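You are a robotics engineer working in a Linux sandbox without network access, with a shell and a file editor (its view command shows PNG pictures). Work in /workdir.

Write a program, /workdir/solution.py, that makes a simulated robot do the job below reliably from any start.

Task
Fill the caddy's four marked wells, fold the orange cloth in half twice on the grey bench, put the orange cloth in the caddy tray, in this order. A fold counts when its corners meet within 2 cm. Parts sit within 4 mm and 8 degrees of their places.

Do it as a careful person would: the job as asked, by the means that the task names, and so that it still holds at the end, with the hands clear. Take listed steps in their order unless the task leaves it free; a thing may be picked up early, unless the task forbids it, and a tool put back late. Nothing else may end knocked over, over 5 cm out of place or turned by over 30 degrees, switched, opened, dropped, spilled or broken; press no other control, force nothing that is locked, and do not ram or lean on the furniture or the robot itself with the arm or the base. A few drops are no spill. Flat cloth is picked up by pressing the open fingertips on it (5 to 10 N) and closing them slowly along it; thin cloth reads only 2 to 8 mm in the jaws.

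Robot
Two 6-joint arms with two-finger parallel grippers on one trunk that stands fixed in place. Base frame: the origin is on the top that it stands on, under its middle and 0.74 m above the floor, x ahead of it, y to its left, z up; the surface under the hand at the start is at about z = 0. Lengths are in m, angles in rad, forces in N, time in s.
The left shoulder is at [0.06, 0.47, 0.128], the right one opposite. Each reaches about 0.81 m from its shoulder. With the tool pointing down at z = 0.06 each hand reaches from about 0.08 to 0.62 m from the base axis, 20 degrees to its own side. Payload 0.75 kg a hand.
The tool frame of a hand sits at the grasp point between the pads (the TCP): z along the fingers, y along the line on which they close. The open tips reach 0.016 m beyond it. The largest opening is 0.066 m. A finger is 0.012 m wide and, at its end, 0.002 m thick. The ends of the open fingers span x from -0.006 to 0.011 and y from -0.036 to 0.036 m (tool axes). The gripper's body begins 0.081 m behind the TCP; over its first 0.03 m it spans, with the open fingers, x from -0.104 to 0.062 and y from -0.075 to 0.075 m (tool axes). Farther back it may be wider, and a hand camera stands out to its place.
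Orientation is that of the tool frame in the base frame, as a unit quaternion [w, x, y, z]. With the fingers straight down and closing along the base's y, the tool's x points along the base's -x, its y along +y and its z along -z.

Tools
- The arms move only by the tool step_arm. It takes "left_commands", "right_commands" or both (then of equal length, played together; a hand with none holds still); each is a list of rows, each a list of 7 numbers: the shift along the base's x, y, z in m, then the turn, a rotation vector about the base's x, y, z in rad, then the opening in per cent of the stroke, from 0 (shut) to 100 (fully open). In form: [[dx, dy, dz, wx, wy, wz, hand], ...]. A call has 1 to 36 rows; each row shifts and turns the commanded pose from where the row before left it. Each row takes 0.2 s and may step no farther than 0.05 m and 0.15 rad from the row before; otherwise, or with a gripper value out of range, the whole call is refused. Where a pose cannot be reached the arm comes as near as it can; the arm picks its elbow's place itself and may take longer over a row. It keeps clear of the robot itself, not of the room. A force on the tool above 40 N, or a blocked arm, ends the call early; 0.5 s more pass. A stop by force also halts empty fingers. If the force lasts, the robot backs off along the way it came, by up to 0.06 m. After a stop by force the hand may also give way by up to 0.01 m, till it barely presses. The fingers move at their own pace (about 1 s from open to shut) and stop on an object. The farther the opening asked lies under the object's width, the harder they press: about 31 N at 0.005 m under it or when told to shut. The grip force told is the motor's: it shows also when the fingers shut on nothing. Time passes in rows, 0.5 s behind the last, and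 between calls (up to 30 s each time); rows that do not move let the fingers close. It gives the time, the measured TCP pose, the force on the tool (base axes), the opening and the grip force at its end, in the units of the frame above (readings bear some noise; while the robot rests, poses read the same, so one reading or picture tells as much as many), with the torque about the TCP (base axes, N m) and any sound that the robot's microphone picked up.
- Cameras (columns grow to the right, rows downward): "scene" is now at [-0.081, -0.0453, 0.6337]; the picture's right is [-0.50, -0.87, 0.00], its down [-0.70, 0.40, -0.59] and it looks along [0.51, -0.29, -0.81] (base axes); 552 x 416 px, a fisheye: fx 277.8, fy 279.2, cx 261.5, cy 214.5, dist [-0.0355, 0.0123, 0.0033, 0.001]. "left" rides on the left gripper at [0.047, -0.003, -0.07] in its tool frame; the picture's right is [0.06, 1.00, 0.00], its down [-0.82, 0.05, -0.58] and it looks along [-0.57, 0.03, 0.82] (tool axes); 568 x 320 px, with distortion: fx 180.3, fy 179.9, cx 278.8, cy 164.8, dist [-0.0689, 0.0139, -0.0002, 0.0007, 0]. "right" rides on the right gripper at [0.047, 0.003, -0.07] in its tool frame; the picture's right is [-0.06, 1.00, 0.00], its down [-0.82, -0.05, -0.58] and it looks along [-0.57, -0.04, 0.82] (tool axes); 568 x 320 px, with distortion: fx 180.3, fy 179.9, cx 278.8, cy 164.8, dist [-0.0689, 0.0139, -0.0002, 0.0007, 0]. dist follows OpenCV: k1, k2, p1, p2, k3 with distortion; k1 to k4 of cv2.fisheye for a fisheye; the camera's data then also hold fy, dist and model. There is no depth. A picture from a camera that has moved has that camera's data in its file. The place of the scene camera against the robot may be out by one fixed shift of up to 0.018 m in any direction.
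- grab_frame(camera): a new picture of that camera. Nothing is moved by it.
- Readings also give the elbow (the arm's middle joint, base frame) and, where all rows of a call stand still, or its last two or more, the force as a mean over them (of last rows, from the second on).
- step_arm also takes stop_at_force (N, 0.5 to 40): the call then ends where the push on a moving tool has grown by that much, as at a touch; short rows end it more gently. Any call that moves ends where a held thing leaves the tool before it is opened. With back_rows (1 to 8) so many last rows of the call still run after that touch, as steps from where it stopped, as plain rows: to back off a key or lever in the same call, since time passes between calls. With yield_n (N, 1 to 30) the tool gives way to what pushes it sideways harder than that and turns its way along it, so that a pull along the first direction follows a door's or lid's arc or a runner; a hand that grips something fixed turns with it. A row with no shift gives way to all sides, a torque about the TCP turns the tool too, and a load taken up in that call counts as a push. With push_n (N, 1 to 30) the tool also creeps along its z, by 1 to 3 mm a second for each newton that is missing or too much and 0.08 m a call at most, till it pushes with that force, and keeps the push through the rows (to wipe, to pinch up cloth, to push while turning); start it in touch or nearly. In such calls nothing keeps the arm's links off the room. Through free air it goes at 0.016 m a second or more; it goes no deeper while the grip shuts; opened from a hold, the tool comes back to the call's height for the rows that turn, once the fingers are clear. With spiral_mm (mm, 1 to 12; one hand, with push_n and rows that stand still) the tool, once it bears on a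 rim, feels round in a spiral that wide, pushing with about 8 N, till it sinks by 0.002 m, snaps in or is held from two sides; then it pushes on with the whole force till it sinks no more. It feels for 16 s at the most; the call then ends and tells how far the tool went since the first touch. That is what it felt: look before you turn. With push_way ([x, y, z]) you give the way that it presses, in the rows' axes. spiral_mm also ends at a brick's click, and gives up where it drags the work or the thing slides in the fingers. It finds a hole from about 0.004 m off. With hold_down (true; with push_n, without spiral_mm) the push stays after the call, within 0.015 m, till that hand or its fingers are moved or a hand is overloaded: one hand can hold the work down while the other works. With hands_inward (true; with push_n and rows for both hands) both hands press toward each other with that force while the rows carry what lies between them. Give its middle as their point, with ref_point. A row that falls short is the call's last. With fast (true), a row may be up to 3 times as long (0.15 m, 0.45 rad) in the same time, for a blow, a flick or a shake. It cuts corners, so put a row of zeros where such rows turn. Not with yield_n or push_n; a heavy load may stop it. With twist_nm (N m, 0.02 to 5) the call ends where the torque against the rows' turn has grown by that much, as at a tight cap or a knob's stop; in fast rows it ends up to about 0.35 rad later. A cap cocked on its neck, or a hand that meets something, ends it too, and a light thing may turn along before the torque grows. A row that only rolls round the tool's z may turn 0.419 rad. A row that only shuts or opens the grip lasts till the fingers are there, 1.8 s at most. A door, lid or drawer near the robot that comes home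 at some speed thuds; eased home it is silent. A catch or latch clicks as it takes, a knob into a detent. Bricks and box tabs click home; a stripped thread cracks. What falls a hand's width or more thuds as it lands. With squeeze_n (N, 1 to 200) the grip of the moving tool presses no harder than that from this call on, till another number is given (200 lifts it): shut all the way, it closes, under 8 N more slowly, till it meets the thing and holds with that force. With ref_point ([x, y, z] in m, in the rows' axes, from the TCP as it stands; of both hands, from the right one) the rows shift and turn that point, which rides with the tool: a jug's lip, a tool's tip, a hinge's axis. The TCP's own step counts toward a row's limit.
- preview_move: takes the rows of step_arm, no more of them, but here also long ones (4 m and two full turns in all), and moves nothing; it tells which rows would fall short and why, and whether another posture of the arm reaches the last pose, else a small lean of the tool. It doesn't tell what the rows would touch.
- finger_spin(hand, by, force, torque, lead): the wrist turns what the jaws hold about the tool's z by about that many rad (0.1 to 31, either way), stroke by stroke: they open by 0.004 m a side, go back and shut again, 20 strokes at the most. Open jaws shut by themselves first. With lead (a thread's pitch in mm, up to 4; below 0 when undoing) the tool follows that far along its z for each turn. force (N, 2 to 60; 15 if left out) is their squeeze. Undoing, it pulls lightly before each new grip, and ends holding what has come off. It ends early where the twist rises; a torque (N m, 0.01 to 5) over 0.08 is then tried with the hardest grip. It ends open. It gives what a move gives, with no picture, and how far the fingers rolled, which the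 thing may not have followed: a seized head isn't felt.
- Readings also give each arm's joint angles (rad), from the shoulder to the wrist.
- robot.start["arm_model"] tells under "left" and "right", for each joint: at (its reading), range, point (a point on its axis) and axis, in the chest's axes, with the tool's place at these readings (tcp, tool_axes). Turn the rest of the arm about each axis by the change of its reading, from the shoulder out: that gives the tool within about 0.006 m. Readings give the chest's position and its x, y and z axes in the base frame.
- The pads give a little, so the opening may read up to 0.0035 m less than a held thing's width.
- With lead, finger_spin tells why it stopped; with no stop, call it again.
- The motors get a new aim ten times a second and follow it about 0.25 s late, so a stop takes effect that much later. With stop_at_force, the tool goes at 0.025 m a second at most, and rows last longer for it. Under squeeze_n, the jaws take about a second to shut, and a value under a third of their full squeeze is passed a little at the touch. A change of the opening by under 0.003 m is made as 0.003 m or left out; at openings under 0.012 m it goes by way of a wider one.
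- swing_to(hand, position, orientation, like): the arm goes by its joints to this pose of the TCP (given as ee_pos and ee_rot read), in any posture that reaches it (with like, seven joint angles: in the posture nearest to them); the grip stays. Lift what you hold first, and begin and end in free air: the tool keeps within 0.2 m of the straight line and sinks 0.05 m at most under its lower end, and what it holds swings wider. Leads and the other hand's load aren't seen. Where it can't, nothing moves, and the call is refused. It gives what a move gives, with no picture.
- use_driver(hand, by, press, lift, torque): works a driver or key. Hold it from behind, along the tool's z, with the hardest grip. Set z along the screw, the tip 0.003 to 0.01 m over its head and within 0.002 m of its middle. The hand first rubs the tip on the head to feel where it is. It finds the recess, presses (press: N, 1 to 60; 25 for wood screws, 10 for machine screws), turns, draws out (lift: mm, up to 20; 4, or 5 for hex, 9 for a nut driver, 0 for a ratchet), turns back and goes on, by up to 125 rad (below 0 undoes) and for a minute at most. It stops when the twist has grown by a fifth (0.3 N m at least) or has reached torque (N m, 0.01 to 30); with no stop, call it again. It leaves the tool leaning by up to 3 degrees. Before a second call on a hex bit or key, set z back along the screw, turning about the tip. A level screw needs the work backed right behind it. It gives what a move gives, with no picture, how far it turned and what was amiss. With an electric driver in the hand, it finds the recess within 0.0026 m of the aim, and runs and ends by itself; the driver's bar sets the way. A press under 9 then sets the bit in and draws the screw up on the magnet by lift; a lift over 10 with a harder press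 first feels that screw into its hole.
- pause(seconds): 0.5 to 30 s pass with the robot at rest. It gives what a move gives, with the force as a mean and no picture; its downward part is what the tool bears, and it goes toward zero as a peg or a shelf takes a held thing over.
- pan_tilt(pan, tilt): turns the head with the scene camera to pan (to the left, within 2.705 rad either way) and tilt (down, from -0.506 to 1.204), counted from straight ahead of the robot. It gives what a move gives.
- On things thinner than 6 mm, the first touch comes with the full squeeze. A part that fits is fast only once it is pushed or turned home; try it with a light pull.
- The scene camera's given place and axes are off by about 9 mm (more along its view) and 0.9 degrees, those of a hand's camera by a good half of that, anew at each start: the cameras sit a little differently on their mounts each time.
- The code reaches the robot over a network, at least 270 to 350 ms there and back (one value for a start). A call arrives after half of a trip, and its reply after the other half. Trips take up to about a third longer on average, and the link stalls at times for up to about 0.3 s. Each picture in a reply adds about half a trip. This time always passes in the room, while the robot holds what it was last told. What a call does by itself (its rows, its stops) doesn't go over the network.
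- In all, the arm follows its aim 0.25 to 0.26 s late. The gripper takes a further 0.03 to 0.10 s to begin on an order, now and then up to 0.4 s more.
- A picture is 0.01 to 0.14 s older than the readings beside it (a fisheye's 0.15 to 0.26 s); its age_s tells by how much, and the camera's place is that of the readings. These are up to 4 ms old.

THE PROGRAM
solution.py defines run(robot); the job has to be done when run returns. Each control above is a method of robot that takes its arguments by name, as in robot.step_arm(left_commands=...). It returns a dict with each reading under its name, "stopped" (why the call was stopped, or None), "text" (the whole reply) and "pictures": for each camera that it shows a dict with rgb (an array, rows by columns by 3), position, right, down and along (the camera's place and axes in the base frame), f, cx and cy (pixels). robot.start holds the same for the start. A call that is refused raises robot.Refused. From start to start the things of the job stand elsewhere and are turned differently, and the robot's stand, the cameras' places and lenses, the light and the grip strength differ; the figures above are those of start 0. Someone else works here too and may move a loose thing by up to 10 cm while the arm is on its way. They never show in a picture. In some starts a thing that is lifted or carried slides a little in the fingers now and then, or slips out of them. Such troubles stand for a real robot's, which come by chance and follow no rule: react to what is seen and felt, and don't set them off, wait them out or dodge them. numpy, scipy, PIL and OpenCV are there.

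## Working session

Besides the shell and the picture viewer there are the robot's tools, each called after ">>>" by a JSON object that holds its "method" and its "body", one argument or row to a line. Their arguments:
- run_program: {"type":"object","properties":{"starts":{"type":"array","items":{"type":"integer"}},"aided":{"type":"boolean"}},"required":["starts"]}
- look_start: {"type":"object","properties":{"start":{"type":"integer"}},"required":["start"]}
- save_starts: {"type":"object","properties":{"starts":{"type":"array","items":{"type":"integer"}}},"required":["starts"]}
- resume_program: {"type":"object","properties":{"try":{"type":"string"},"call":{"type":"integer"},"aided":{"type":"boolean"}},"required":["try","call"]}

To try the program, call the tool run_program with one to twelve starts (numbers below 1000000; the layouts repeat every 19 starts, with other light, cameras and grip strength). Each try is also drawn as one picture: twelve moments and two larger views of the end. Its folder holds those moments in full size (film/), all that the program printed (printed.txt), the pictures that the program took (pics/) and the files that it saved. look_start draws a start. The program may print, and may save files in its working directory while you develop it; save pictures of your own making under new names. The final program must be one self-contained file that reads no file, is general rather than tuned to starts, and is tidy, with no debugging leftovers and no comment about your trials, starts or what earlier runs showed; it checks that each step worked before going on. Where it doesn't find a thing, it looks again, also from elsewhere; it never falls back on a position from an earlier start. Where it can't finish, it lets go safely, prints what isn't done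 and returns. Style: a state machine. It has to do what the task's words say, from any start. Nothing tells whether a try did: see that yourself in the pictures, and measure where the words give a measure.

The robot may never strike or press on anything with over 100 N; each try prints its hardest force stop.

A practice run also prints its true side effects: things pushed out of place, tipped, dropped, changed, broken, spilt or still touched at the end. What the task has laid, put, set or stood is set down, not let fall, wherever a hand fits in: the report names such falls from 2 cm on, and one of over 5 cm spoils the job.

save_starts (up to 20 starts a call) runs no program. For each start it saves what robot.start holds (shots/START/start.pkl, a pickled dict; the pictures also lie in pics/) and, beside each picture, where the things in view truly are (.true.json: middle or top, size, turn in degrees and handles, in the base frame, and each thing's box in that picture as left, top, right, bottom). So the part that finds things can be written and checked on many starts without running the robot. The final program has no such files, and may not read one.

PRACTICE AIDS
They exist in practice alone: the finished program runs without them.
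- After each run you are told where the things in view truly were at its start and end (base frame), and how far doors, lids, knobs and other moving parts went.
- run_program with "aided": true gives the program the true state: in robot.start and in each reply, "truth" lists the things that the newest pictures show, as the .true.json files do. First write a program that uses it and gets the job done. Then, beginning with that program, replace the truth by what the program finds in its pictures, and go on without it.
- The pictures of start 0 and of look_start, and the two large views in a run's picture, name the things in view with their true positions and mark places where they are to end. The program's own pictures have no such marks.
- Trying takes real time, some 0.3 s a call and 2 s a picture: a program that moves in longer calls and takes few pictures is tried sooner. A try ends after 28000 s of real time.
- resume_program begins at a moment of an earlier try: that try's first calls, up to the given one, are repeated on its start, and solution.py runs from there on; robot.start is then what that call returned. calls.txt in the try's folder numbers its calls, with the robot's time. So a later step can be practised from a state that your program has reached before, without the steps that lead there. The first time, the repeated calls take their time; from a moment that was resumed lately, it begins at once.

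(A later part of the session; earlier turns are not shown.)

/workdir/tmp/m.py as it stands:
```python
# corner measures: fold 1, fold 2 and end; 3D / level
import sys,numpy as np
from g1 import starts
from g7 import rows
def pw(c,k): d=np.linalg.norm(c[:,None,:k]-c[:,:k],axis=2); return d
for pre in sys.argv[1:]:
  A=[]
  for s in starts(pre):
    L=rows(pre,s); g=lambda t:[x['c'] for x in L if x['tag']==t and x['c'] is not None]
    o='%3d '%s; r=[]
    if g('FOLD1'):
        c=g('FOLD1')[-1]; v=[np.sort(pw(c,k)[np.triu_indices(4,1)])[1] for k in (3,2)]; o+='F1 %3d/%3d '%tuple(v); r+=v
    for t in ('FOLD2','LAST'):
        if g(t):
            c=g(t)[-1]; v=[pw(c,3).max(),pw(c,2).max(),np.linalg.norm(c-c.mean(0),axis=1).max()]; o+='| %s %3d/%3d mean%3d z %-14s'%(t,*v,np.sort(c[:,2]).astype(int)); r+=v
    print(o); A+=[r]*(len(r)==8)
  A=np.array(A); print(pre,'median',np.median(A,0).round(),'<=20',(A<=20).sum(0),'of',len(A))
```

```bash
cd /workdir; cat dev/p3_arms.py dev/p5_cloth.py
```

```text
# ---------------------------------------------------------------- the robot

class Setback(Exception):
    """A step did not go as planned."""


class Arms:
    """Moves the soft arms to absolute poses, closing the loop on their readings, and takes pictures."""

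    def __init__(self, robot):
        self.robot, self.reply = robot, robot.start
        self.pose, self.opening, self.mount, self.offsets = {}, {}, {}, {}
        self.take(robot.start)
        self.aim = dict(self.pose)
        for hand in HANDS:
            tcp, axes = self.pose[hand]
            view = View(robot.start["pictures"][hand])
            self.opening[hand] = STROKE if self.gap(hand) > 0.05 else 0.0
            self.mount[hand] = ((view.origin - tcp) @ axes, view.axes @ axes)
            self.offsets[hand] = [finger_offset(view, tcp, axes, self.gap(hand))]

    def take(self, reply):
        self.reply = reply
        for hand in HANDS:
            w, x, y, z = reply[hand + "_ee_rot"]
            self.pose[hand] = (np.array(reply[hand + "_ee_pos"], float), Rotation.from_quat([x, y, z, w]).as_matrix())

    def gap(self, hand):
        return self.reply[hand + "_finger_gap"]

    def squeeze(self, hand):
        return self.reply[hand + "_finger_force"]

    def point(self, hand, local):
        tcp, axes = self.pose[hand]
        return tcp + axes @ local

    def play(self, rows, **options):
        """Plays rows of (shift, turn, opening in m); a stop that was not asked for is a setback."""
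        for begin in range(0, len(next(iter(rows.values()))), 36):
            commands = {hand + "_commands": [[*map(float, row[:6]), float(np.clip(100 * row[6] / STROKE, 0, 100))]
                                             for row in rows[hand][begin:begin + 36]] for hand in rows}
            self.take(self.robot.step_arm(**commands, **options))
            if self.reply["stopped"]:
                log("STOP", self.reply["stopped"])  #D
                self.aim.update({hand: self.pose[hand] for hand in rows})
                if "spiral_mm" in options:
                    return
                raise Setback(self.reply["stopped"])

    def move(self, paths, step=0.04, trust=0.5, rest=0, **options):
        """Runs each hand through its list of poses. The share trust of the present lag is taken to last."""
        rows = {hand: [] for hand in paths}
        for hand in paths:
            (aim, axes), (tcp, read) = self.aim[hand], self.pose[hand]
            self.aim[hand] = (aim + trust * (tcp - aim), turn(trust * turn_between(axes, read)) @ axes)
        for goals in zip(*paths.values()):
            goals = [within_reach(hand, *goal) for hand, goal in zip(paths, goals)]
            legs = {hand: np.r_[goal - self.aim[hand][0], turn_between(self.aim[hand][1], axes)]
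                    for hand, (goal, axes) in zip(paths, goals)}
            count = 1 + int(max(max(np.linalg.norm(leg[:3]) / step, np.linalg.norm(leg[3:]) / 0.14)
                                for leg in legs.values()))
            for hand, goal in zip(paths, goals):
                rows[hand] += [np.r_[legs[hand] / count, self.opening[hand]]] * count
                self.aim[hand] = goal
        for hand in paths:
            rows[hand] += [np.r_[np.zeros(6), self.opening[hand]]] * rest
        self.play(rows, **options)
        for hand in paths: log("   move", hand, self.aim[hand][0], "lag", (1000 * (self.pose[hand][0] - self.aim[hand][0])).round(1), np.degrees(turn_between(self.aim[hand][1], self.pose[hand][1])).round(1), "F", self.reply[hand + "_wrist_force"], self.gap(hand), self.squeeze(hand))  #D
        if any(np.linalg.norm(self.aim[hand][0] - self.pose[hand][0]) > 0.05 for hand in paths):
            log(self.reply["text"])  #D
            self.aim.update({hand: self.pose[hand] for hand in paths})
            raise Setback("the arm fell short of its aim")

    def shift(self, shifts, step=0.04, **options):
        """Shifts the command of each hand by so much, whatever its lag."""
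        self.move({hand: [(self.aim[hand][0] + by, self.aim[hand][1])] for hand, by in shifts.items()},
                  step=step, trust=0.0, **options)

    def jacobian(self, hand):
        """The shift and turn of the tool (rows) for a turn of each joint (columns)."""
        (tcp, axes), elbow = self.pose[hand], np.array(self.reply[hand + "_elbow"])
        wrist = tcp - WRIST_TO_TCP * axes[:, 2]
        fore, across = unit(wrist - elbow), way(outward(hand, wrist) + np.pi / 2)
        joints = ((UP, SHOULDER[hand]), (across, SHOULDER[hand]), (across, elbow),
                  (fore, wrist), (unit(np.cross(fore, axes[:, 2])), wrist), (axes[:, 2], wrist))
        return np.array([np.r_[np.cross(axis, tcp - point), axis] for axis, point in joints]).T

    def run_up(self, hand, by):
        """Poses to the command shifted by so much, with each joint arriving the way it turns when the tool sinks."""
        jacobian, (aim, axes) = self.jacobian(hand), self.aim[hand]
        sides = np.sign(np.linalg.lstsq(jacobian, np.r_[-UP, 0, 0, 0], rcond=None)[0] + [0.2, 9, 0, 0.1, 0, 0.1])
        back = -jacobian @ (sides * SLACK)
        return [(aim + by + back[:3], turn(back[3:]) @ axes)] * 2 + [(aim + by, axes)]

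    def settle(self, goals, local, tolerance, tries=3, run_up=False):
        """Nudges the hands until the point local (tool axes) of each reads at its goal.

        A run-up takes the play out of the joints, so that the hand can go on straight down from there."""
        for attempt in range(tries):
            misses = {hand: goal - self.point(hand, local) for hand, goal in goals.items()}
            log("   settle", [(1000 * m).round(1) for m in misses.values()])  #D
            if all(np.linalg.norm(miss / tolerance) < 1 for miss in misses.values()) and (attempt or not run_up):
                return
            misses = {hand: miss * min(1, 0.02 / np.linalg.norm(miss)) for hand, miss in misses.items()}
            if run_up:
                self.move({hand: self.run_up(hand, miss) for hand, miss in misses.items()}, 0.014, 0.0)
            else:
                self.shift(misses, 0.008)

    def grip(self, openings, rows=1):
        """Changes the openings over so many rows."""
        self.work_jaws({hand: np.linspace(self.opening[hand], goal, rows + 1)[1:] for hand, goal in openings.items()})

    def work_jaws(self, ramps, shifts=None, turns=None, **options):
        """Takes the jaws of each hand through a series of openings, with a shift and a turn of the fingertips for each."""
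        rows = {hand: np.c_[np.zeros((len(ramp) + 1, 6)), [*ramp, ramp[-1]]] for hand, ramp in ramps.items()}
        for hand, series in rows.items():
            aim, axes = self.aim[hand]
            series[:-1, 3:6] = turns[hand] if turns else 0.0
            series[:-1, :3] = np.cross(axes @ TIP, series[:-1, 3:6]) + (shifts[hand] if shifts else 0.0)
            self.aim[hand] = (aim + series[:, :3].sum(0), turn(series[:, 3:6].sum(0)) @ axes)
            self.opening[hand] = ramps[hand][-1]
        self.play(rows, **options)
        for hand in ramps: log("   grip", hand, self.gap(hand), self.squeeze(hand), self.pose[hand][0], self.reply[hand + "_wrist_force"])  #D

    def touch(self, hands, force):
        """Lets the hands sink until they press down with that force."""
        for _ in range(12):
            before = {hand: self.pose[hand][0][2] for hand in hands}
            self.press({hand: [self.opening[hand]] * 3 for hand in hands}, force)
            if all(before[hand] - self.pose[hand][0][2] < 0.003 for hand in hands):
                return
        raise Setback("the hand found nothing to rest on")

    def press(self, ramps, force, **options):
        """Works the jaws while the hands keep pressing down."""
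        try:
            self.work_jaws(ramps, push_n=force, push_way=[0, 0, -1], **options)
        finally:
            for hand in ramps:
                self.aim[hand] = (self.pose[hand][0] - (0 if self.reply["stopped"] else 0.008) * UP, self.aim[hand][1])

    def level_jaws(self, hands, force):
        """Rocks each hand both ways on its open fingertips, and leaves it where it stands lowest: on both of them."""
        pivots = {hand: unit(np.cross(self.aim[hand][1][:, 1], UP)) for hand in hands}
        ramps, heights = {hand: [self.opening[hand]] * 3 for hand in hands}, []
        for angle in (-ROCK, 2 * ROCK):
            self.press(ramps, force, turns={hand: np.outer([0.5, 0.5, 0], angle * pivots[hand]) for hand in hands})
            heights.append({hand: self.point(hand, TIP)[2] for hand in hands})
        misses = {hand: np.clip((heights[0][hand] - heights[1][hand]) / self.opening[hand], -ROCK, ROCK) for hand in hands}
        self.press(ramps, force, turns={hand: np.outer([0.5, 0.5, 0], (misses[hand] - ROCK) * pivots[hand]) for hand in hands})
        for hand in hands: log("level", hand, [round(1000 * h[hand], 1) for h in heights], round(1000 * self.point(hand, TIP)[2], 1), "miss %.3f y_z %.3f" % (misses[hand], self.pose[hand][1][2, 1]))  #D

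    def look(self, camera):
        """A picture; that of a hand has its mounting error taken out and the fingers marked."""
        view = View(self.robot.grab_frame(camera=camera)["pictures"][camera])
        if camera in HANDS:
            place, facing = self.mount[camera]
            axes = Rotation.from_matrix(view.axes.T @ facing).as_matrix()
            tcp, offsets = view.origin - axes @ place, self.offsets[camera]
            self.pose[camera] = (tcp, axes)
            if len(offsets) < 3 and self.gap(camera) > STROKE - 0.001:
                offsets.append(finger_offset(view, tcp, axes, self.gap(camera)))
                log("offsets", offsets)  #D
            view.origin = view.origin - axes @ max(offsets, key=lambda offset: offset[1])[0]
            view.free = ~finger_cover(view, tcp, axes, self.gap(camera))
        return view

    def unwind(self, hand, pose):
        """Swings an arm whose wrist has gone over through its straight posture to a pose, in the posture of the start."""
        if self.reply[hand + "_joint angles"][5] < 0:
            log("UNWIND", hand)  #D
            with suppress(Setback):
                self.move({hand: [(level(self.pose[hand][0], pose[0][2]), self.pose[hand][1])]})
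            x, y, z, w = Rotation.from_matrix(pose[1]).as_quat()
            self.take(self.robot.swing_to(hand=hand, position=list(pose[0]), orientation=[w, x, y, z],
                                          like=list(self.robot.start[hand + "_joint angles"])))
            self.aim[hand] = self.pose[hand]

    def head(self, pan, tilt):
        self.take(self.robot.pan_tilt(pan=pan, tilt=tilt))


# ---------------------------------------------------------------- room for the hands

def hand_points(gap):
    """Points on the outside of a gripper with its camera (tool axes)."""
    sections = [(0.016, -0.002, 0.008, 0.002), (0.002, -0.008, 0.013, 0.007), (-0.012, -0.012, 0.016, 0.011),
                (-0.026, -0.016, 0.019, 0.016), (-0.04, -0.02, 0.023, 0.021), (-0.053, -0.024, 0.03, 0.034),
                (-0.07, -0.024, 0.03, 0.04)]
    fingers = [[x, side * (gap / 2 + y), z] for z, back, front, thick in sections
               for x in (back, front) for y in (0, thick) for side in (-1, 1)]
    body = [[x, y, -0.085] for x in np.linspace(-0.104, 0.062, 8) for y in np.linspace(-0.075, 0.075, 7)
            if x > -0.05 or abs(y) < 0.03]
    camera = [[x, y, z] for x, z in ((0.035, -0.06), (0.05, -0.062), (0.066, -0.08)) for y in (-0.022, 0, 0.022)]
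    return np.array(fingers + body + camera)


def clearance(points, obstacles):
    """Least distance of points from the bench's back wall and from obstacles, rows of (x, y, radius, top)."""
    beside = np.linalg.norm(points[:, None, :2] - obstacles[:, :2], axis=2) - obstacles[:, 2]
    above = points[:, 2:] - obstacles[:, 3]
    apart = np.where((beside > 0) & (above > 0), np.hypot(beside, above), np.maximum(beside, above))
    return min(apart.min(), WALL_X - points[:, 0].max())


def apart(left, right, margin=0.025):
    """Whether the two grippers keep clear of each other in these poses."""
    a, b = (tcp + hand_points(STROKE) @ axes.T for tcp, axes in (left, right))
    return np.linalg.norm(a[:, None] - b, axis=2).min() > margin


def spin_of(hand, pose):
    """How far the hand is turned from having its camera on the shoulder's side."""
    return wrap(bearing(np.cross(pose[1][:, 1], UP)) - outward(hand, pose[0]))


def route(hand, start, goal, points, obstacles, margin=0.025):
    """Poses up, across and down that keep points (tool axes) clear of the obstacles and the wrist within its roll."""
    stops, spins = [start, goal], (spin_of(hand, start), spin_of(hand, goal))
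    if abs(spins[0] - spins[1]) > 1.5:
        middle = (start[0] + goal[0]) / 2
        stops.insert(1, (middle, tool_axes(outward(hand, middle) + np.mean(spins), 0.2, outward(hand, middle))))
    sweep = np.vstack([a[0] + t * (b[0] - a[0]) + points @ (turn(t * turn_between(a[1], b[1])) @ a[1]).T
                       for a, b in zip(stops, stops[1:]) for t in np.linspace(0, 1, 14)])
    lift = max(0.0, margin - sweep[:, 2].min())
    for obstacle in obstacles[obstacles[:, 3] < TALL]:
        near = np.linalg.norm(sweep[:, :2] - obstacle[:2], axis=1) < obstacle[2] + margin
        lift = max(lift, obstacle[3] + margin - sweep[near, 2].min(initial=1.0))
    return [(point + lift * UP, axes) for point, axes in stops] + [goal]

# ---------------------------------------------------------------- the cloth

SIDE = 0.275                # length of the cloth's edges
INSET = 0.022               # an edge is pinched this far from its end
BITE = 0.035                # the length of cloth that a pinch gathers
JAWS = 0.06                 # the opening at which a pinch begins
END_SPAN = 0.08             # about as far apart the fingertips hold the end of the strip that the first fold makes
PITCH = 0.65                # how far the fingers point back when they let an edge go
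VAGUE = 0.05                # a corner with a score this low is no more than a point on an edge

Corner = namedtuple("Corner", "score tip inward")
Edge = namedtuple("Edge", "flaw left right middle span out")      # its corners as one sees them from outside
Pinch = namedtuple("Pinch", "cost corner axes")


def fit_line(points):
    """The middle of the points, their direction from the first to the last, and how far they stray from it."""
    middle = points.mean(0)
    _, spread, axes = np.linalg.svd(points - middle, full_matrices=False)
    return middle, axes[0] * np.sign(axes[0] @ (points[-1] - points[0])), spread[1] / np.sqrt(len(points))


def crossing(a, along_a, b, along_b):
    return a + along_a * np.cross(b - a, along_b)[2] / (np.cross(along_a, along_b)[2] + 1e-12)


class Outline:
    """The cloth's outline on the bench as one picture shows it, counter-clockwise in even steps."""

    STEP = 0.002

    def __init__(self, view, middle, half, cell):
        self.plan = plan = Plan(middle, half, cell, 0.002)
        orange = np.uint8(plan.lay(view, view.mask("orange", 1.2) & view.free) > 0.5)
        contours = cv2.findContours(orange, cv2.RETR_EXTERNAL, cv2.CHAIN_APPROX_NONE)[0]
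        contour = max(contours, key=cv2.contourArea, default=np.zeros((1, 1, 2), np.int32))
        self.area = cv2.contourArea(contour) * cell ** 2
        if self.area < 3e-4:
            raise Setback("the cloth is not in sight")
        points = gaussian_filter1d(plan.place(contour[::-1, 0]), 1.0, axis=0, mode="wrap")
        length = np.r_[0, np.cumsum(np.linalg.norm(np.diff(points, axis=0), axis=1))]
        steps = np.arange(0, length[-1], self.STEP)
        self.points = np.c_[np.interp(steps, length, points[:, 0]), np.interp(steps, length, points[:, 1]), 0 * steps]
        clear = cv2.erode(np.uint8(view.free), np.ones((7, 7), np.uint8), borderValue=0)
        self.seen = view.holds(clear, view.project(self.points))
        self.seen &= np.abs(self.points - middle)[:, :2].max(1) < half - 3 * cell
        self.middle = level(plan.place(np.argwhere(plan.fill(self.points))[:, ::-1].mean(0)))
        self.view = view  #D

    def arm(self, index, side, length):
        """The outline that leads off a point to one side, as far as it is seen."""
        indices = (index + side * np.arange(2, int(length / self.STEP))) % len(self.points)
        return self.points[indices[np.cumprod(self.seen[indices]) > 0]]

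    def corners(self, length=0.045):
        """The outline's tips, in its order; the score is near 1 for a sharp right angle between straight edges."""
        ahead, behind = (unit(np.roll(self.points, shift, axis=0) - self.points) for shift in (-7, 7))
        bend = np.arctan2(np.cross(-behind, ahead)[:, 2], (-behind * ahead).sum(1))
        corners = []
        for index in np.flatnonzero((bend > 0.6) & (bend == maximum_filter1d(bend, 13, mode="wrap")) & self.seen):
            arms = [self.arm(index, side, length) for side in (1, -1)]
            if min(map(len, arms)) < 6:
                continue
            (a, along_a, stray_a), (b, along_b, stray_b) = map(fit_line, arms)
            tip, angle = crossing(a, along_a, b, along_b), np.arccos(np.clip(along_a @ along_b, -1, 1))
            blunt = np.linalg.norm(tip - self.points[index])
            flaws = np.array([(angle - 1.53) / 0.3, stray_a / 0.002, stray_b / 0.002, blunt / 0.007])
            tip = tip if blunt < 0.006 else self.points[index]
            corners.append(Corner(1 / (1 + flaws @ flaws), tip, unit(along_a + along_b)))
        return corners

    def beyond(self, corner, out, aside, reach):
        """How far beyond a supposed corner the edge that faces out lies, at its end aside; NaN if it is not seen."""
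        normals = np.cross(unit(np.roll(self.points, -4, axis=0) - np.roll(self.points, 4, axis=0)), UP)
        gaps, places = np.array([out, aside]) @ (self.points - corner).T
        edge = self.seen & (normals @ out > 0.85) & (np.abs(gaps) < reach) & (places > -0.09) & (places < reach)
        return np.median(gaps[edge][np.argsort(-places[edge])[:20]]) if edge.sum() > 7 else np.nan

    def edge(self, left, right):
        """The outline from one corner to another; the flaw is near 0 for a straight edge between square corners."""
        start, end = (np.linalg.norm(self.points - corner.tip, axis=1).argmin() for corner in (left, right))
        points = np.roll(self.points, -start, axis=0)[:(end - start) % len(self.points) + 1]
        along = unit(right.tip - left.tip)
        out = np.cross(along, UP)
        bow = np.abs((points - left.tip) @ out).max()
        slants = np.arccos(np.clip([along @ left.inward, -along @ right.inward], -1, 1))
        flaw = (bow / 0.015) ** 2 + (((slants - 0.75) / 0.25) ** 2).sum() + 0.3 * (1 / left.score + 1 / right.score - 2)
        return Edge(flaw, left, right, (left.tip + right.tip) / 2, np.linalg.norm(right.tip - left.tip), out)

    def hems(self, limit=3.5):
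        """The edges that seem to be a whole side of the cloth, best first. Ripples shorten an opened cloth's sides."""
        edges = [self.edge(*pair) for pair in permutations(self.corners(), 2)]
        slack = 0.03 if self.area > 0.75 * SIDE ** 2 else 0.018
        edges = [edge._replace(flaw=edge.flaw + max((edge.span - SIDE) / 0.015, (SIDE - edge.span) / slack) ** 2)
                 for edge in edges]
        return sorted((edge for edge in edges if edge.flaw < limit), key=first)

    def stretches(self):
        """The straight parts of the outline that begin at a corner; long ones from good corners first."""
        edges = []
        for corner, side in product(self.corners(), (1, -1)):
            points = self.arm(np.linalg.norm(self.points - corner.tip, axis=1).argmin(), side, 0.25)
            while len(points) * self.STEP > 0.14 and fit_line(points)[2] > 0.004:
                points = points[:-3]
            if len(points) * self.STEP > 0.14:
                along = fit_line(points)[1]
                edge = self.edge(*(corner, Corner(VAGUE, points[-1], unit(side * np.cross(UP, along) - along)))[::side])
                edges.append(edge._replace(flaw=-corner.score - 3 * edge.span))
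        return sorted(edges, key=first)

    def is_folded(self, times):
        """Whether the outline is that of the cloth folded in half once, or twice."""
        spans = np.sort([side.span for side in self.sides()])
        sizes = SIDE / np.array([2, 2, times, times])
        return np.abs(spans / sizes - 1.1).max() < 0.35 and abs(self.area / (sizes[0] * sizes[3]) - 1.02) < 0.25

    def sides(self):
        """The edges of the least rectangle round the outline."""
        tips = np.c_[cv2.boxPoints(cv2.minAreaRect(np.float32(self.points[:, :2]))), np.zeros(4)]
        alongs = unit(np.roll(tips, -1, 0) - tips)
        corners = [Corner(1.0, *corner) for corner in zip(tips, unit(alongs - np.roll(alongs, 1, 0)))]
        return [self.edge(*pair) for pair in zip(corners, corners[1:] + corners[:1])]


def facing(axes):
    """The way that a hand's camera faces."""
    return unit(np.cross(axes[:, 1], UP))


def sweep_of(plan):
    """The way into the cloth along the line of the jaws."""
    jaws = unit(level(plan.axes[:, 1]))
    return jaws * np.sign(jaws @ plan.corner.inward)


def pinch_at(plan, bite=BITE):
    """The pose with one fingertip on the cloth beside the corner and the other on the bench beyond the edge.

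    A leaning finger stands on one end of its tip."""
    toe = TIP + [np.clip(-0.025 * plan.axes[2, 0], 0.0, 0.005), 0, 0]
    return plan.corner.tip + INSET * facing(plan.axes) + (bite - JAWS / 2) * sweep_of(plan) - plan.axes @ toe, plan.axes


def lean_for(span):
    """How far the hands lean apart so that their bodies keep clear of each other, with the fingertips that near."""
    return np.interp(span, (0.07, 0.15, 0.22), (0.66, 0.42, 0.12))


def room_cost(hand, tcp, axes, obstacles):
    """Lower for more room round the open hand and a more natural posture; infinite where it cannot be done."""
    if not (reachable(hand, tcp, axes, 0.58) and reachable(hand, tcp + 0.03 * UP, axes)):
        return np.inf
    near = np.vstack([obstacles[np.linalg.norm(obstacles[:, :2] - tcp[:2], axis=1) < 0.22], POLE])
    sweep = TIP + np.outer(np.linspace(-0.02, 0.02, 5), [0, 1, 0])
    room = clearance(tcp + np.vstack([hand_points(STROKE), sweep]) @ axes.T, near)
    return 0.3 * spin_of(hand, (tcp, axes)) ** 2 + max(0.0, 0.02 - room) ** 2 / 1e-4 if room > 0.003 else np.inf


def pinches(hand, corner, other, obstacles):
    """The ways to pinch an edge at one end, facing the other, with both fingertips on the bench."""
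    plans = []
    for skew, lean in product((0.0, 0.25, -0.25), (0.0, 0.15, -0.15, 0.3, -0.3, 0.45, 0.6)):
        plan = Pinch(0.0, corner, tool_axes(bearing(other.tip - corner.tip) + skew, lean))
        cost = 16 * skew ** 2 + 3 * (lean - 0.1) ** 2 + room_cost(hand, *pinch_at(plan), obstacles)
        plans.append(plan._replace(cost=cost))
    return plans


def pinch_pair(edge, obstacles):
    """Pinches for both hands at an edge's ends, or None."""
    pairs = [(left.cost + right.cost, left, right) for a, b in ((edge.left, edge.right), (edge.right, edge.left))
             if unit(a.tip - b.tip)[1] > -0.15
             for left, right in product(pinches("left", a, b, obstacles), pinches("right", b, a, obstacles))]
    for cost, *plans in sorted(pairs, key=first):
        if cost < 6 and apart(*map(pinch_at, plans)):
            return dict(zip(HANDS, plans))
    return None


def left_of(along):
    """The way across a track that is to the robot's left."""
    return np.cross(UP, along) * np.sign(along[0])


def abreast(middle, along, span, pitch=0.0):
    """The poses of both hands that hold an edge across a direction, their fingertips that far apart.

    The fingers are pitched back against that direction. A hand leans farther aside where its arm would fall short."""
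    left, poses, least = left_of(along), {}, lean_for(span)
    for hand, outside in zip(HANDS, (left, -left)):
        for lean in np.linspace(least, min(least + 0.3, 0.7), 7):
            axes = turn(pitch * np.cross(UP, along)) @ tool_axes(bearing(-outside), lean)
            poses[hand] = (middle + span / 2 * outside - axes @ TIP, axes)
            if np.linalg.norm(poses[hand][0] - WRIST_TO_TCP * axes[:, 2] - SHOULDER[hand]) < 0.58:
                break
    return poses


def flip_cost(end, along, obstacles):
    """The cost of folding the strip over from the end that has its middle there."""
    places = [end + 0.005 * along] + [end + (x - end[0]) * along + 0.02 * UP for x in (0.2, 0.39)]
    return 20 * end[1] + sum(room_cost(hand, *pose, obstacles)
                             for place in places for hand, pose in abreast(place, along, END_SPAN).items())
```

```bash
cd /workdir; python tmp/m.py 082 083 084; diff dev_083/p9_fold.py dev_084/p9_fold.py
```

```text
  1 F1  18/ 13 | FOLD2  23/ 18 mean 13 z [ 1  2  2 16] | LAST  25/ 20 mean 14 z [ 5  6  7 22] 
  2 F1  57/ 57 | FOLD2  42/ 38 mean 23 z [ 1  5 18 26] | LAST  46/ 44 mean 29 z [ 5  7 18 25] 
  3 F1  11/ 11 | FOLD2  94/ 94 mean 61 z [ 1  4  9 12] | LAST  93/ 92 mean 61 z [ 5  8 14 15] 
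  4 F1  39/ 39 | FOLD2  70/ 69 mean 50 z [ 1  2 10 21] | LAST  66/ 66 mean 46 z [ 6  7 12 25] 
  6 F1  21/ 21 | FOLD2  39/ 38 mean 22 z [ 1  8 11 11] | LAST  50/ 50 mean 28 z [ 5 12 15 15] 
  7 F1  12/ 11 | FOLD2  26/ 18 mean 18 z [ 1  2  3 21] | LAST  23/ 19 mean 13 z [ 6  6  7 20] 
  9 F1  45/ 45 | FOLD2  54/ 54 mean 36 z [ 1  2  8 10] | LAST  60/ 59 mean 40 z [ 5  5 15 16] 
 10 F1  23/ 22 | FOLD2  37/ 35 mean 20 z [ 2  6 12 26] | LAST  65/ 62 mean 35 z [ 9 13 23 30] 
 13 F1  11/  8 | FOLD2  19/  8 mean 11 z [ 1  3  9 19] | LAST  26/ 17 mean 13 z [ 5  7 14 25] 
 14 F1  21/ 21 | FOLD2  22/ 20 mean 13 z [ 2  4 14 18] | LAST  31/ 24 mean 16 z [ 6  8 24 28] 
 16 F1  12/ 12 | FOLD2  24/ 19 mean 14 z [ 4  5  9 20] | LAST  31/ 25 mean 19 z [ 7  9 12 28] 
 17 F1  15/ 14 | FOLD2  25/ 24 mean 15 z [ 1  2  6 20] | LAST  26/ 26 mean 16 z [ 6  8  9 25] 
082 median [20. 18. 32. 30. 20. 39. 35. 24.] <=20 [6 6 1 4 6 0 3 6] of 12
  0 F1  18/ 18 | FOLD2  22/ 15 mean 13 z [ 2  2 15 19] | LAST  21/ 15 mean 12 z [ 6  6 21 23] 
  1 F1  15/ 13 | FOLD2  17/ 15 mean  9 z [ 1  8  9 14] | LAST  17/ 14 mean  9 z [ 5 14 15 17] 
  2 F1  23/ 22 | FOLD2  40/ 33 mean 28 z [ 2  3  4 26] | LAST  36/ 31 mean 25 z [ 5  6 11 25] 
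  4 F1  18/ 18 | FOLD2  23/ 23 mean 16 z [ 2  3  9 17] | LAST  41/ 40 mean 25 z [ 5  5 12 15] 
  5 F1  15/ 11 | FOLD2  38/ 29 mean 23 z [ 1  3  5 26] | LAST  32/ 32 mean 18 z [ 5  8 19 25] 
  6 F1  12/  7 | FOLD2  19/ 19 mean 11 z [1 4 7 9]     | LAST  24/ 23 mean 14 z [ 5  6 10 17] 
  8 F1  18/ 16 | FOLD2  23/ 22 mean 15 z [ 5  5  6 10] | LAST  30/ 30 mean 20 z [5 5 7 9]     
 11 F1  34/ 33 | FOLD2  35/ 31 mean 24 z [ 1  5 10 27] | LAST  50/ 46 mean 28 z [ 9 15 23 29] 
 12 F1  13/ 12 | FOLD2  39/ 34 mean 26 z [ 1  1 11 20] | LAST  67/ 65 mean 47 z [ 5  5 11 22] 
 15 F1  18/ 16 | FOLD2  29/ 29 mean 18 z [1 1 3 4]     | LAST  34/ 34 mean 20 z [ 5  5  7 10] 
 16 F1  54/ 54 | FOLD2 128/127 mean 79 z [ 2  3  8 17] | LAST 138/138 mean 82 z [ 5  5 11 19] 
 18 F1  24/ 23 | FOLD2  48/ 48 mean 25 z [1 1 1 9]     | LAST  63/ 63 mean 35 z [1 1 2 4]     
083 median [18. 17. 33. 30. 21. 36. 34. 23.] <=20 [8 8 2 3 6 1 2 4] of 12
 40 F1  25/ 25 | FOLD2  40/ 33 mean 23 z [ 2  2  5 28] | LAST  76/ 75 mean 44 z [ 5  7 11 16] 
 41 F1  21/ 21 | FOLD2 117/115 mean 79 z [ 1  2  7 19] | LAST 135/135 mean 93 z [ 5  5  8 19] 
 45 F1  42/ 42 | FOLD2  56/ 56 mean 34 z [1 2 2 6]     | LAST  59/ 59 mean 35 z [1 2 2 9]     
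 47 F1  24/ 21 | FOLD2  31/ 30 mean 18 z [ 1  2  9 11] | LAST  19/ 18 mean 12 z [ 5  7 15 17] 
 48 F1  61/ 61 | FOLD2  64/ 61 mean 41 z [ 3  4  4 22] | LAST  58/ 58 mean 34 z [ 5  7 15 18] 
 49 F1  23/ 23 | FOLD2  39/ 38 mean 22 z [ 2  3 14 25] | LAST  43/ 41 mean 26 z [ 6  7 21 32] 
 50 F1  31/ 31 | LAST 288/288 mean144 z [ 1 10 12 14] 
 51 F1   8/  2 | FOLD2  20/ 14 mean 11 z [ 3  9 16 17] | LAST  29/ 27 mean 15 z [11 16 20 20] 
 52 F1  25/ 25 | FOLD2  30/ 30 mean 17 z [ 2  4  5 12] | LAST  33/ 33 mean 18 z [ 7  7 11 21] 
 54 F1  62/ 62 | FOLD2  39/ 39 mean 22 z [ 1  6  8 11] | LAST  46/ 46 mean 26 z [ 5 11 11 17] 
 55 F1   8/  6 | FOLD2  26/ 21 mean 18 z [ 1  3  7 18] | LAST  19/ 14 mean 12 z [ 6  7  9 21] 
 56 F1  24/ 24 | FOLD2  38/ 38 mean 21 z [ 1  1  3 17] | LAST  76/ 76 mean 45 z [ 5  5  7 21] 
084 median [24. 24. 39. 38. 22. 46. 46. 26.] <=20 [2 2 0 1 4 2 2 4] of 11
10c10
< STOW = ((-0.12, 0.042), (-0.03, 0.04), (0.05, 0.025), (0.05, 0.014))     # the same from the tray's middle
---
> STOW = ((-0.12, 0.065), (-0.02, 0.075), (0.05, 0.05), (0.05, 0.014))     # the same from the tray's middle
20c20
< ASIDE = (-0.004, 0.003)                     # how far to the left of its place the top layer of each fold is held
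---
> ASIDE = (-0.001, 0.003)                     # how far to the left of its place the top layer of each fold is held
22a23
> CRIMP = 0.021                               # how far the jaws close to turn a curled edge down
110c111
<             square &= np.isnan(tip).any() or max(scores, default=0.0) > 0.15
---
>             square &= np.isnan(tip).any() or max(scores, default=0.0) > 0.3
154c155,156
<         poses = abreast(middle - (0.028 if twice else 0.022) * out + 0.005 * twice * left_of(out), out, span + 0.024 + 0.008 * twice, -PIN)
---
>         back, wider = (0.027, 0.016) if twice else (0.022, 0.02)
>         poses = abreast(middle - back * out, out, span + wider, -PIN)
174d175
<         CRIMP = V["crimp"][V["k"] % 2]; log("VARIANT crimp", CRIMP)  #D
254,255c255,261
<         self.carry_edge(hold, stations, 0.01, trust=1.0)
<         arms.settle({hand: tcp + axes @ TIP for hand, (tcp, axes) in arms.aim.items()}, TIP, np.array([0.003, 0.003, 0.004]), 2)
---
>         try:
>             self.carry_edge(hold, stations, 0.01, trust=1.0)
>         except Setback:
>             self.carry_edge(hold, stations[-1:], 0.01, trust=1.0)
>         with suppress(Setback):
>             goals = {hand: tcp + axes @ TIP for hand, (tcp, axes) in arms.aim.items()}
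>             arms.settle(goals, TIP, np.array([0.003, 0.003, 0.004]), 2)
334c340
<         span, most = np.linalg.norm(left - right), SIDE - sum(self.insets.values()) - 0.003
---
>         span, most = np.linalg.norm(left - right), SIDE - sum(self.insets.values()) - 0.008
369,371c375,379
<         square = self.see_targets(0.06)
<         square &= self.near_targets(LANDING[0], 0.045)
<         return self.close_fold if square or self.tries["lift"] > 2 else self.spread_cloth
---
>         self.see_targets(0.06)
>         if self.near_targets(LANDING[0], 0.045) or self.tries["curl"] == 2:
>             return self.close_fold
>         self.tries["curl"] += 1
>         return self.spread_cloth
528d535
<         STOW = V["stow"][V["k"] // 2 % 2]; log("VARIANT stow", V["k"] // 2 % 2)  #D
```

```bash
cd /workdir; cat tmp/g21.py; python tmp/g21.py 081 082 083 084 | tail -70
```

```text
# slack of the top edge against the hang's skew, all lay_half attempts
import sys,re,pickle,numpy as np
from g1 import starts
from g7 import rows
from scipy.spatial.transform import Rotation as Ro
def load(p):
    D={}
    with open(p,'rb') as f:
        while True:
            try: d=pickle.load(f); D[d['n']]=d
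            except Exception: return D
def tips(D,n):
    o=[]
    for h in('left','right'):
        w,x,y,z=D[n]['r'][h+'_ee_rot']; A=Ro.from_quat([x,y,z,w]).as_matrix(); o.append(np.array(D[n]['r'][h+'_ee_pos'])+A@[0.0025,0,0.016])
    return 1000*np.array(o)
out=[]
for pre in sys.argv[1:]:
  for s in starts(pre):
    L=rows(pre,s); D=load(f'/workdir/runs/{pre}_start{s}/data.pkl')
    for j in [j for j,x in enumerate(L) if x['tag']=='hang']:
        if L[j+1]['tag']!='short' and not any(x['tag']=='short' for x in L[j:j+4]): continue
        k=min(k for k in range(j,len(L)) if L[k]['tag']=='short'); h=L[j]['c']; o=np.argsort(-h[:,2]); up=sorted(o[:2],key=lambda k:-h[k,1]); c0=L[k]['c']; lo=sorted(o[2:],key=lambda k:-c0[k,1])
        b=max(q for q in range(j) if L[q]['tag']=='before'); p=max(q for q in range(j) if L[q]['tag']=='PINCH'); cb=L[b]['c']
        ins=[1000*float(x) for x in re.findall(r'float64\((.*?)\)',L[p]['l'])[:2]]; span=int(L[p]['l'].split()[2])
        t=tips(D,L[j]['n']); ts=tips(D,L[k]['n']); w=np.linalg.norm(cb[up[0]]-cb[up[1]])
        nxt=[x for x in L[k:] if x['tag'] in('FOLD1','hang')]; e=(np.nan,)*3
        if nxt and nxt[0]['tag']=='FOLD1':
            c=nxt[0]['c']; e=(c[lo[0],0]-c[up[0],0],c[lo[1],0]-c[up[1],0],max(np.linalg.norm(c[up[n]]-c[lo[n]]) for n in(0,1)))
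        gaps=[1000*D[L[j]['n']]['r'][x+'_finger_gap'] for x in('left','right')]
        out.append((pre,s,w,span,*ins,np.linalg.norm(t[0]-t[1]),np.linalg.norm(ts[0]-ts[1]),np.linalg.norm(h[up[0]]-h[up[1]]),*gaps,t[0,2]-t[1,2],ts[0,2]-ts[1,2],h[up[0],2]-t[0,2],h[up[1],2]-t[1,2],h[lo[0],2],h[lo[1],2],h[lo,1].mean()-t[:,1].mean(),c0[lo,1].mean()-ts[:,1].mean(),c0[lo[0],0]-c0[lo[1],0],*e))
print('        width span insets | hangspan shortspan corners | gaps | dz hang, short | corner-tip z | lo z | lat hang, short, dx | errs')
for r in sorted(out,key=lambda r:r[18]): print('%s %3s  %3d %3d %2d %2d | %3d %3d %3d | %.1f %.1f | %3d %3d | %3d %3d | %3d %3d | %4d %4d %4d | %4.0f %4.0f = %3.0f'%r)
pickle.dump(out,open('g21.pkl','wb'))
084  51  272 216 22 25 | 212 219 262 | 2.0 2.3 |   1   2 |   1   1 |  52  45 |   -2  -11   -5 |    2    0 =   8
081  17  276 235 18 20 | 228 235 263 | 2.3 7.3 |   8  -8 |  -9  13 |  66  88 |    4  -10  -60 |  nan  nan = nan
081  17  274 237 18 20 | 229 235 266 | 2.2 7.4 |  10  -6 | -14  13 |  60  90 |   -1  -10  -65 |  nan  nan = nan
081  17  274 237 18 20 | 226 234 264 | 2.2 7.3 |   9  -7 | -13  14 |  56  93 |   -5   -9  -68 |  nan  nan = nan
081  17  276 235 18 20 | 227 232 262 | 2.3 7.3 |  17  -7 | -10  14 |  67  81 |   11   -9  -59 |  nan  nan = nan
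081  17  266 222 17 20 | 231 238 267 | 9.4 2.5 |  13  -9 |  -3  17 |  60  58 |    6   -8  -20 |  nan  nan = nan
081   3  274 229  7 24 | 233 243 254 | 1.9 2.2 |  -2   8 |  -4   1 |  46  83 |   -7   -7  -62 |  -22   19 =  29
084  50  272 220 18 29 | 212 223 241 | 2.0 2.0 |  18  -3 |  -3   8 |  62  38 |   -3   -7   -2 |    0   26 =  32
082  17  266 223 18 22 | 225 230 260 | 1.7 2.1 |   9  -8 |   1   4 |  46  53 |   12   -7  -27 |   -5  -13 =  16
081  17  273 227 19 21 | 223 234 259 | 2.3 2.5 |  10  -8 |   1  12 |  47  55 |    9   -7  -22 |  nan  nan = nan
081  15  261 215 15 12 | 231 231 271 | 2.1 7.7 |   7   3 |   4  14 |  66  38 |    3   -7    5 |  nan  nan = nan
083   4  276 211 23 28 | 210 224 258 | 2.2 1.8 |   8   6 |  -2  25 |  44  38 |   -3   -6    2 |  -17  -10 =  19
082   7  269 211 21 22 | 219 229 267 | 2.1 2.1 |   6   3 |   1  -2 |  46  41 |    9   -6  -13 |  -11   -9 =  12
082  10  272 218 21 21 | 219 229 255 | 2.4 1.9 |   9   1 |  -2  -9 |  46  45 |   15   -6  -29 |  -22    0 =  23
081  11  271 221 17 20 | 229 229 263 | 2.4 1.9 |  -3   2 |   0   1 |  48  52 |   -5   -5   -1 |  nan  nan = nan
081  17  269 229 18 21 | 228 230 271 | 2.3 3.1 |   7  -8 | -12   2 |  59  84 |   -2   -5  -49 |  nan  nan = nan
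081   3  274 229  7 24 | 238 239 259 | 1.9 2.2 |   3  13 |  -4   1 |  45  75 |    0   -5  -41 |  nan  nan = nan
081  11  271 221 17 20 | 234 230 268 | 2.4 1.9 |  -7   6 |   2   0 |  50  56 |   -9   -4    2 |  -13  -15 =  20
081  17  273 227 19 21 | 221 231 258 | 2.3 2.5 |  10  -5 |  -1  12 |  43  54 |    9   -3  -22 |  nan  nan = nan
081  17  269 229 18 21 | 225 228 269 | 2.2 3.1 |   8 -12 | -11   2 |  58  80 |   -3   -3  -48 |  nan  nan = nan
083   1  272 211 23 26 | 213 224 259 | 8.8 2.2 |   6   3 |  18  -1 |  59  36 |   12   -3   45 |  nan  nan = nan
083   6  271 209 21 26 | 216 220 269 | 2.2 1.6 |  -5   1 |   0  12 |  49  43 |   -1   -2    2 |   -2   -7 =  12
082   1  273 235 16 18 | 231 234 264 | 2.2 2.4 |  -6   4 |   4   0 |  48  54 |   -2   -1   -4 |  -12   -4 =  19
083  15  278 221 23 24 | 212 224 253 | 1.8 1.6 |   3   0 |  10  14 |  25  37 |    6   -1  -19 |  -16   -9 =  18
081  16  271 237  8 21 | 239 248 257 | 2.3 8.4 |  -2   5 |  -5  18 |  49  55 |    0   -1   -9 |  nan  nan = nan
084  41  276 228 21 21 | 216 226 230 | 2.1 1.5 |   2   1 |   1  20 |  49  41 |   -4   -1    4 |  -11   -8 =  21
081  16  271 244 19  2 | 241 245 275 | 2.3 2.7 |   6   1 |   4  -7 |  56  64 |    2    1  -20 |  nan  nan = nan
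082   2  266 224 19  6 | 232 232 267 | 2.2 2.8 |  10  -2 |   3  -8 |  60  44 |    7    1   -4 |    5  -57 =  57
083   8  275 223 22 27 | 217 224 255 | 2.3 2.3 |   8   1 |   0   0 |  46  50 |   17    1  -20 |  nan  nan = nan
081   8  278 247 19  2 | 243 247 264 | 2.3 2.3 |  -1  10 |   4   0 |  51  71 |   -1    2  -17 |  -36  -22 =  38
084  55  265 208 23 29 | 209 210 252 | 1.9 1.9 |  12  -7 |   8  10 |  61  51 |    2    4   -2 |    2    6 =   9
081  16  271 237  8 21 | 234 247 251 | 2.3 8.7 |  11   9 |  -5  17 |  50  46 |    7    4   -2 |  nan  nan = nan
081  18  279 221 19 20 | 224 232 269 | 2.2 2.4 |  -2   0 |   1   0 |  40  47 |    7    4   -7 |  -48  -10 =  49
082  13  268 233 10 21 | 236 244 260 | 2.2 2.2 |   6  10 |   9  -4 |  52  42 |   11    4   -3 |   -4    4 =  12
081   1  267 228 16 16 | 228 237 258 | 8.7 2.9 |   0  -6 |  24   0 |  56  73 |    4    4   -2 |  -36   21 =  44
081  12  273 226 19 23 | 221 231 247 | 2.5 2.3 |   9   1 |  11 -10 |  65  36 |   18    4    0 |  -31   36 =  41
082   3  273 234 18 21 | 224 233 237 | 1.9 1.8 |   8   4 |  25  -3 |  47  33 |   23    5   -8 |    0    4 =  12
083  12  268 224 18 26 | 221 230 250 | 2.2 2.2 |  16  -7 |  25  -9 |  54  27 |   26    6    3 |   -8   11 =  13
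081  16  271 244 19  2 | 246 247 280 | 2.3 2.7 |  -5   2 |   4  -7 |  56  71 |    1    8  -13 |  nan  nan = nan
082  14  272 230 19 19 | 227 232 259 | 2.2 1.6 |   2  -9 |   0   1 |  46  34 |   25   10    7 |  -11   -3 =  22
084  49  264 218 23 26 | 212 216 245 | 9.9 2.3 |  -2   7 |   2  -3 |  40  57 |   12   11  -17 |  nan  nan = nan
083  11  272 225 23 24 | 214 223 243 | 2.2 3.0 |   7   6 |   8  -4 |  59  65 |   15   11  -19 |    8   32 =  34
083  18  269 207 23 24 | 212 224 255 | 2.2 2.6 |   4   1 |  14  12 |  56  57 |    4   11    2 |  -12    3 =  25
081  16  256 213 16 22 | 224 224 276 | 9.1 2.3 |  -3   1 |  -7   6 |  56  59 |    5   12   -5 |  nan  nan = nan
084  54  265 231 20 24 | 218 225 245 | 1.8 2.7 |  10   7 |  37  -1 |  60  66 |   19   12  -14 |  nan  nan = nan
081  16  256 213 16 22 | 220 222 273 | 9.1 2.3 |   1   2 |  -3   4 |  55  51 |   12   12   -2 |  nan  nan = nan
084  40  275 214 23 25 | 206 217 245 | 2.2 2.2 |  -1   8 |   2  -4 |  55  42 |   19   14    3 |  -25    0 =  25
081  15  277 228 19 20 | 221 233 246 | 2.7 1.9 |   1   0 |  15   1 |  44  44 |   18   14  -10 |  -44    6 =  54
084  45  264 194 24 27 | 206 206 252 | 2.2 2.2 |  14  -8 |   3   0 |  63  35 |   25   14   20 |  -25  -14 =  42
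083   0  274 211 25 26 | 211 218 259 | 2.5 2.8 |   0   0 |  18   2 |  62  44 |   25   15   12 |    4  -18 =  18
084  56  270 214 20 27 | 212 219 266 | 2.2 2.0 |   5   3 |   5   7 |  58  56 |   10   17  -19 |  -23  -16 =  24
082   9  261 206 20 19 | 224 224 266 | 2.5 2.5 |  13   4 |   3   0 |  82  39 |   23   18   20 |  -44   -2 =  46
081  16  259 238  9 22 | 239 241 257 | 1.9 2.3 |   0   6 |  30   2 |  58  46 |   20   19    4 |  nan  nan = nan
081  16  273 225 17 18 | 232 236 280 | 2.3 1.9 |  -7   5 |  -1   5 |  46  44 |   13   19    9 |  nan  nan = nan
083  18  266 216 25 15 | 217 217 270 | 1.5 2.2 |   2   0 | -11   3 |  59  51 |   17   19   10 |  nan  nan = nan
081  16  273 225 17 18 | 226 234 274 | 2.3 1.9 |   9   4 |  -1   6 |  45  22 |   29   20   14 |  nan  nan = nan
081  16  271 223 18 17 | 233 233 276 | 2.3 1.9 |  -6   6 |  16   3 |  54  46 |   12   20   13 |  nan  nan = nan
081  16  271 223 18 17 | 229 232 272 | 2.3 1.9 |   8   5 |  16   4 |  60  30 |   29   22   16 |  nan  nan = nan
081   0  275 227 21 21 | 220 231 248 | 2.2 2.2 |   5   3 |  14  17 |  65  39 |   30   24   20 |  -33  -12 =  33
081  10  269 217 21 21 | 222 225 253 | 2.7 2.2 |   4   0 |  -1 -11 |  78  44 |   38   25   16 |  -38  -19 =  39
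081  16  259 238  9 22 | 238 243 258 | 1.9 2.3 |   6  10 |  30   2 |  60  41 |   27   25   11 |  nan  nan = nan
081  16  274 219 18 22 | 226 230 271 | 2.3 2.3 |  -3   6 |   0  -2 |  64  56 |   24   26   -8 |  nan  nan = nan
084  49  274 223 22 25 | 212 218 246 | 2.3 2.5 |   1   8 |   0  -4 |  57  61 |   29   26   -5 |  -19   10 =  23
083   2  273 214 23 25 | 214 224 248 | 2.6 2.2 |   6   2 |   1   1 |  72  42 |   37   29   22 |   -3   18 =  23
081  16  274 219 18 22 | 225 231 269 | 2.3 2.3 |   1   9 |   0  -3 |  62  49 |   28   29   -3 |  nan  nan = nan
082  16  269 217 16 21 | 225 231 271 | 2.3 1.9 |   6   7 |   0  -3 |  56  35 |   49   39   24 |  -12   -3 =  13
084  49  260 215 18 27 | 221 222 232 | 2.8 3.0 |   3   9 |  16  20 |  73  56 |   32   40   16 |  nan  nan = nan
084  52  267 215 22 25 | 206 225 242 | 2.9 1.8 |   9 -14 |  -1  -5 |  78  22 |   61   41   30 |  -25   -3 =  25
084  54  268 215 22 22 | 214 218 268 | 2.2 2.2 |   7   3 | -13  -3 |  90  45 |   52   44   27 |  -62   30 =  62
083  16  270 207 22 26 | 217 218 280 | 2.3 1.9 |   0   5 |  11  -7 |  63  48 |   38   65   18 |    1   53 =  54
```

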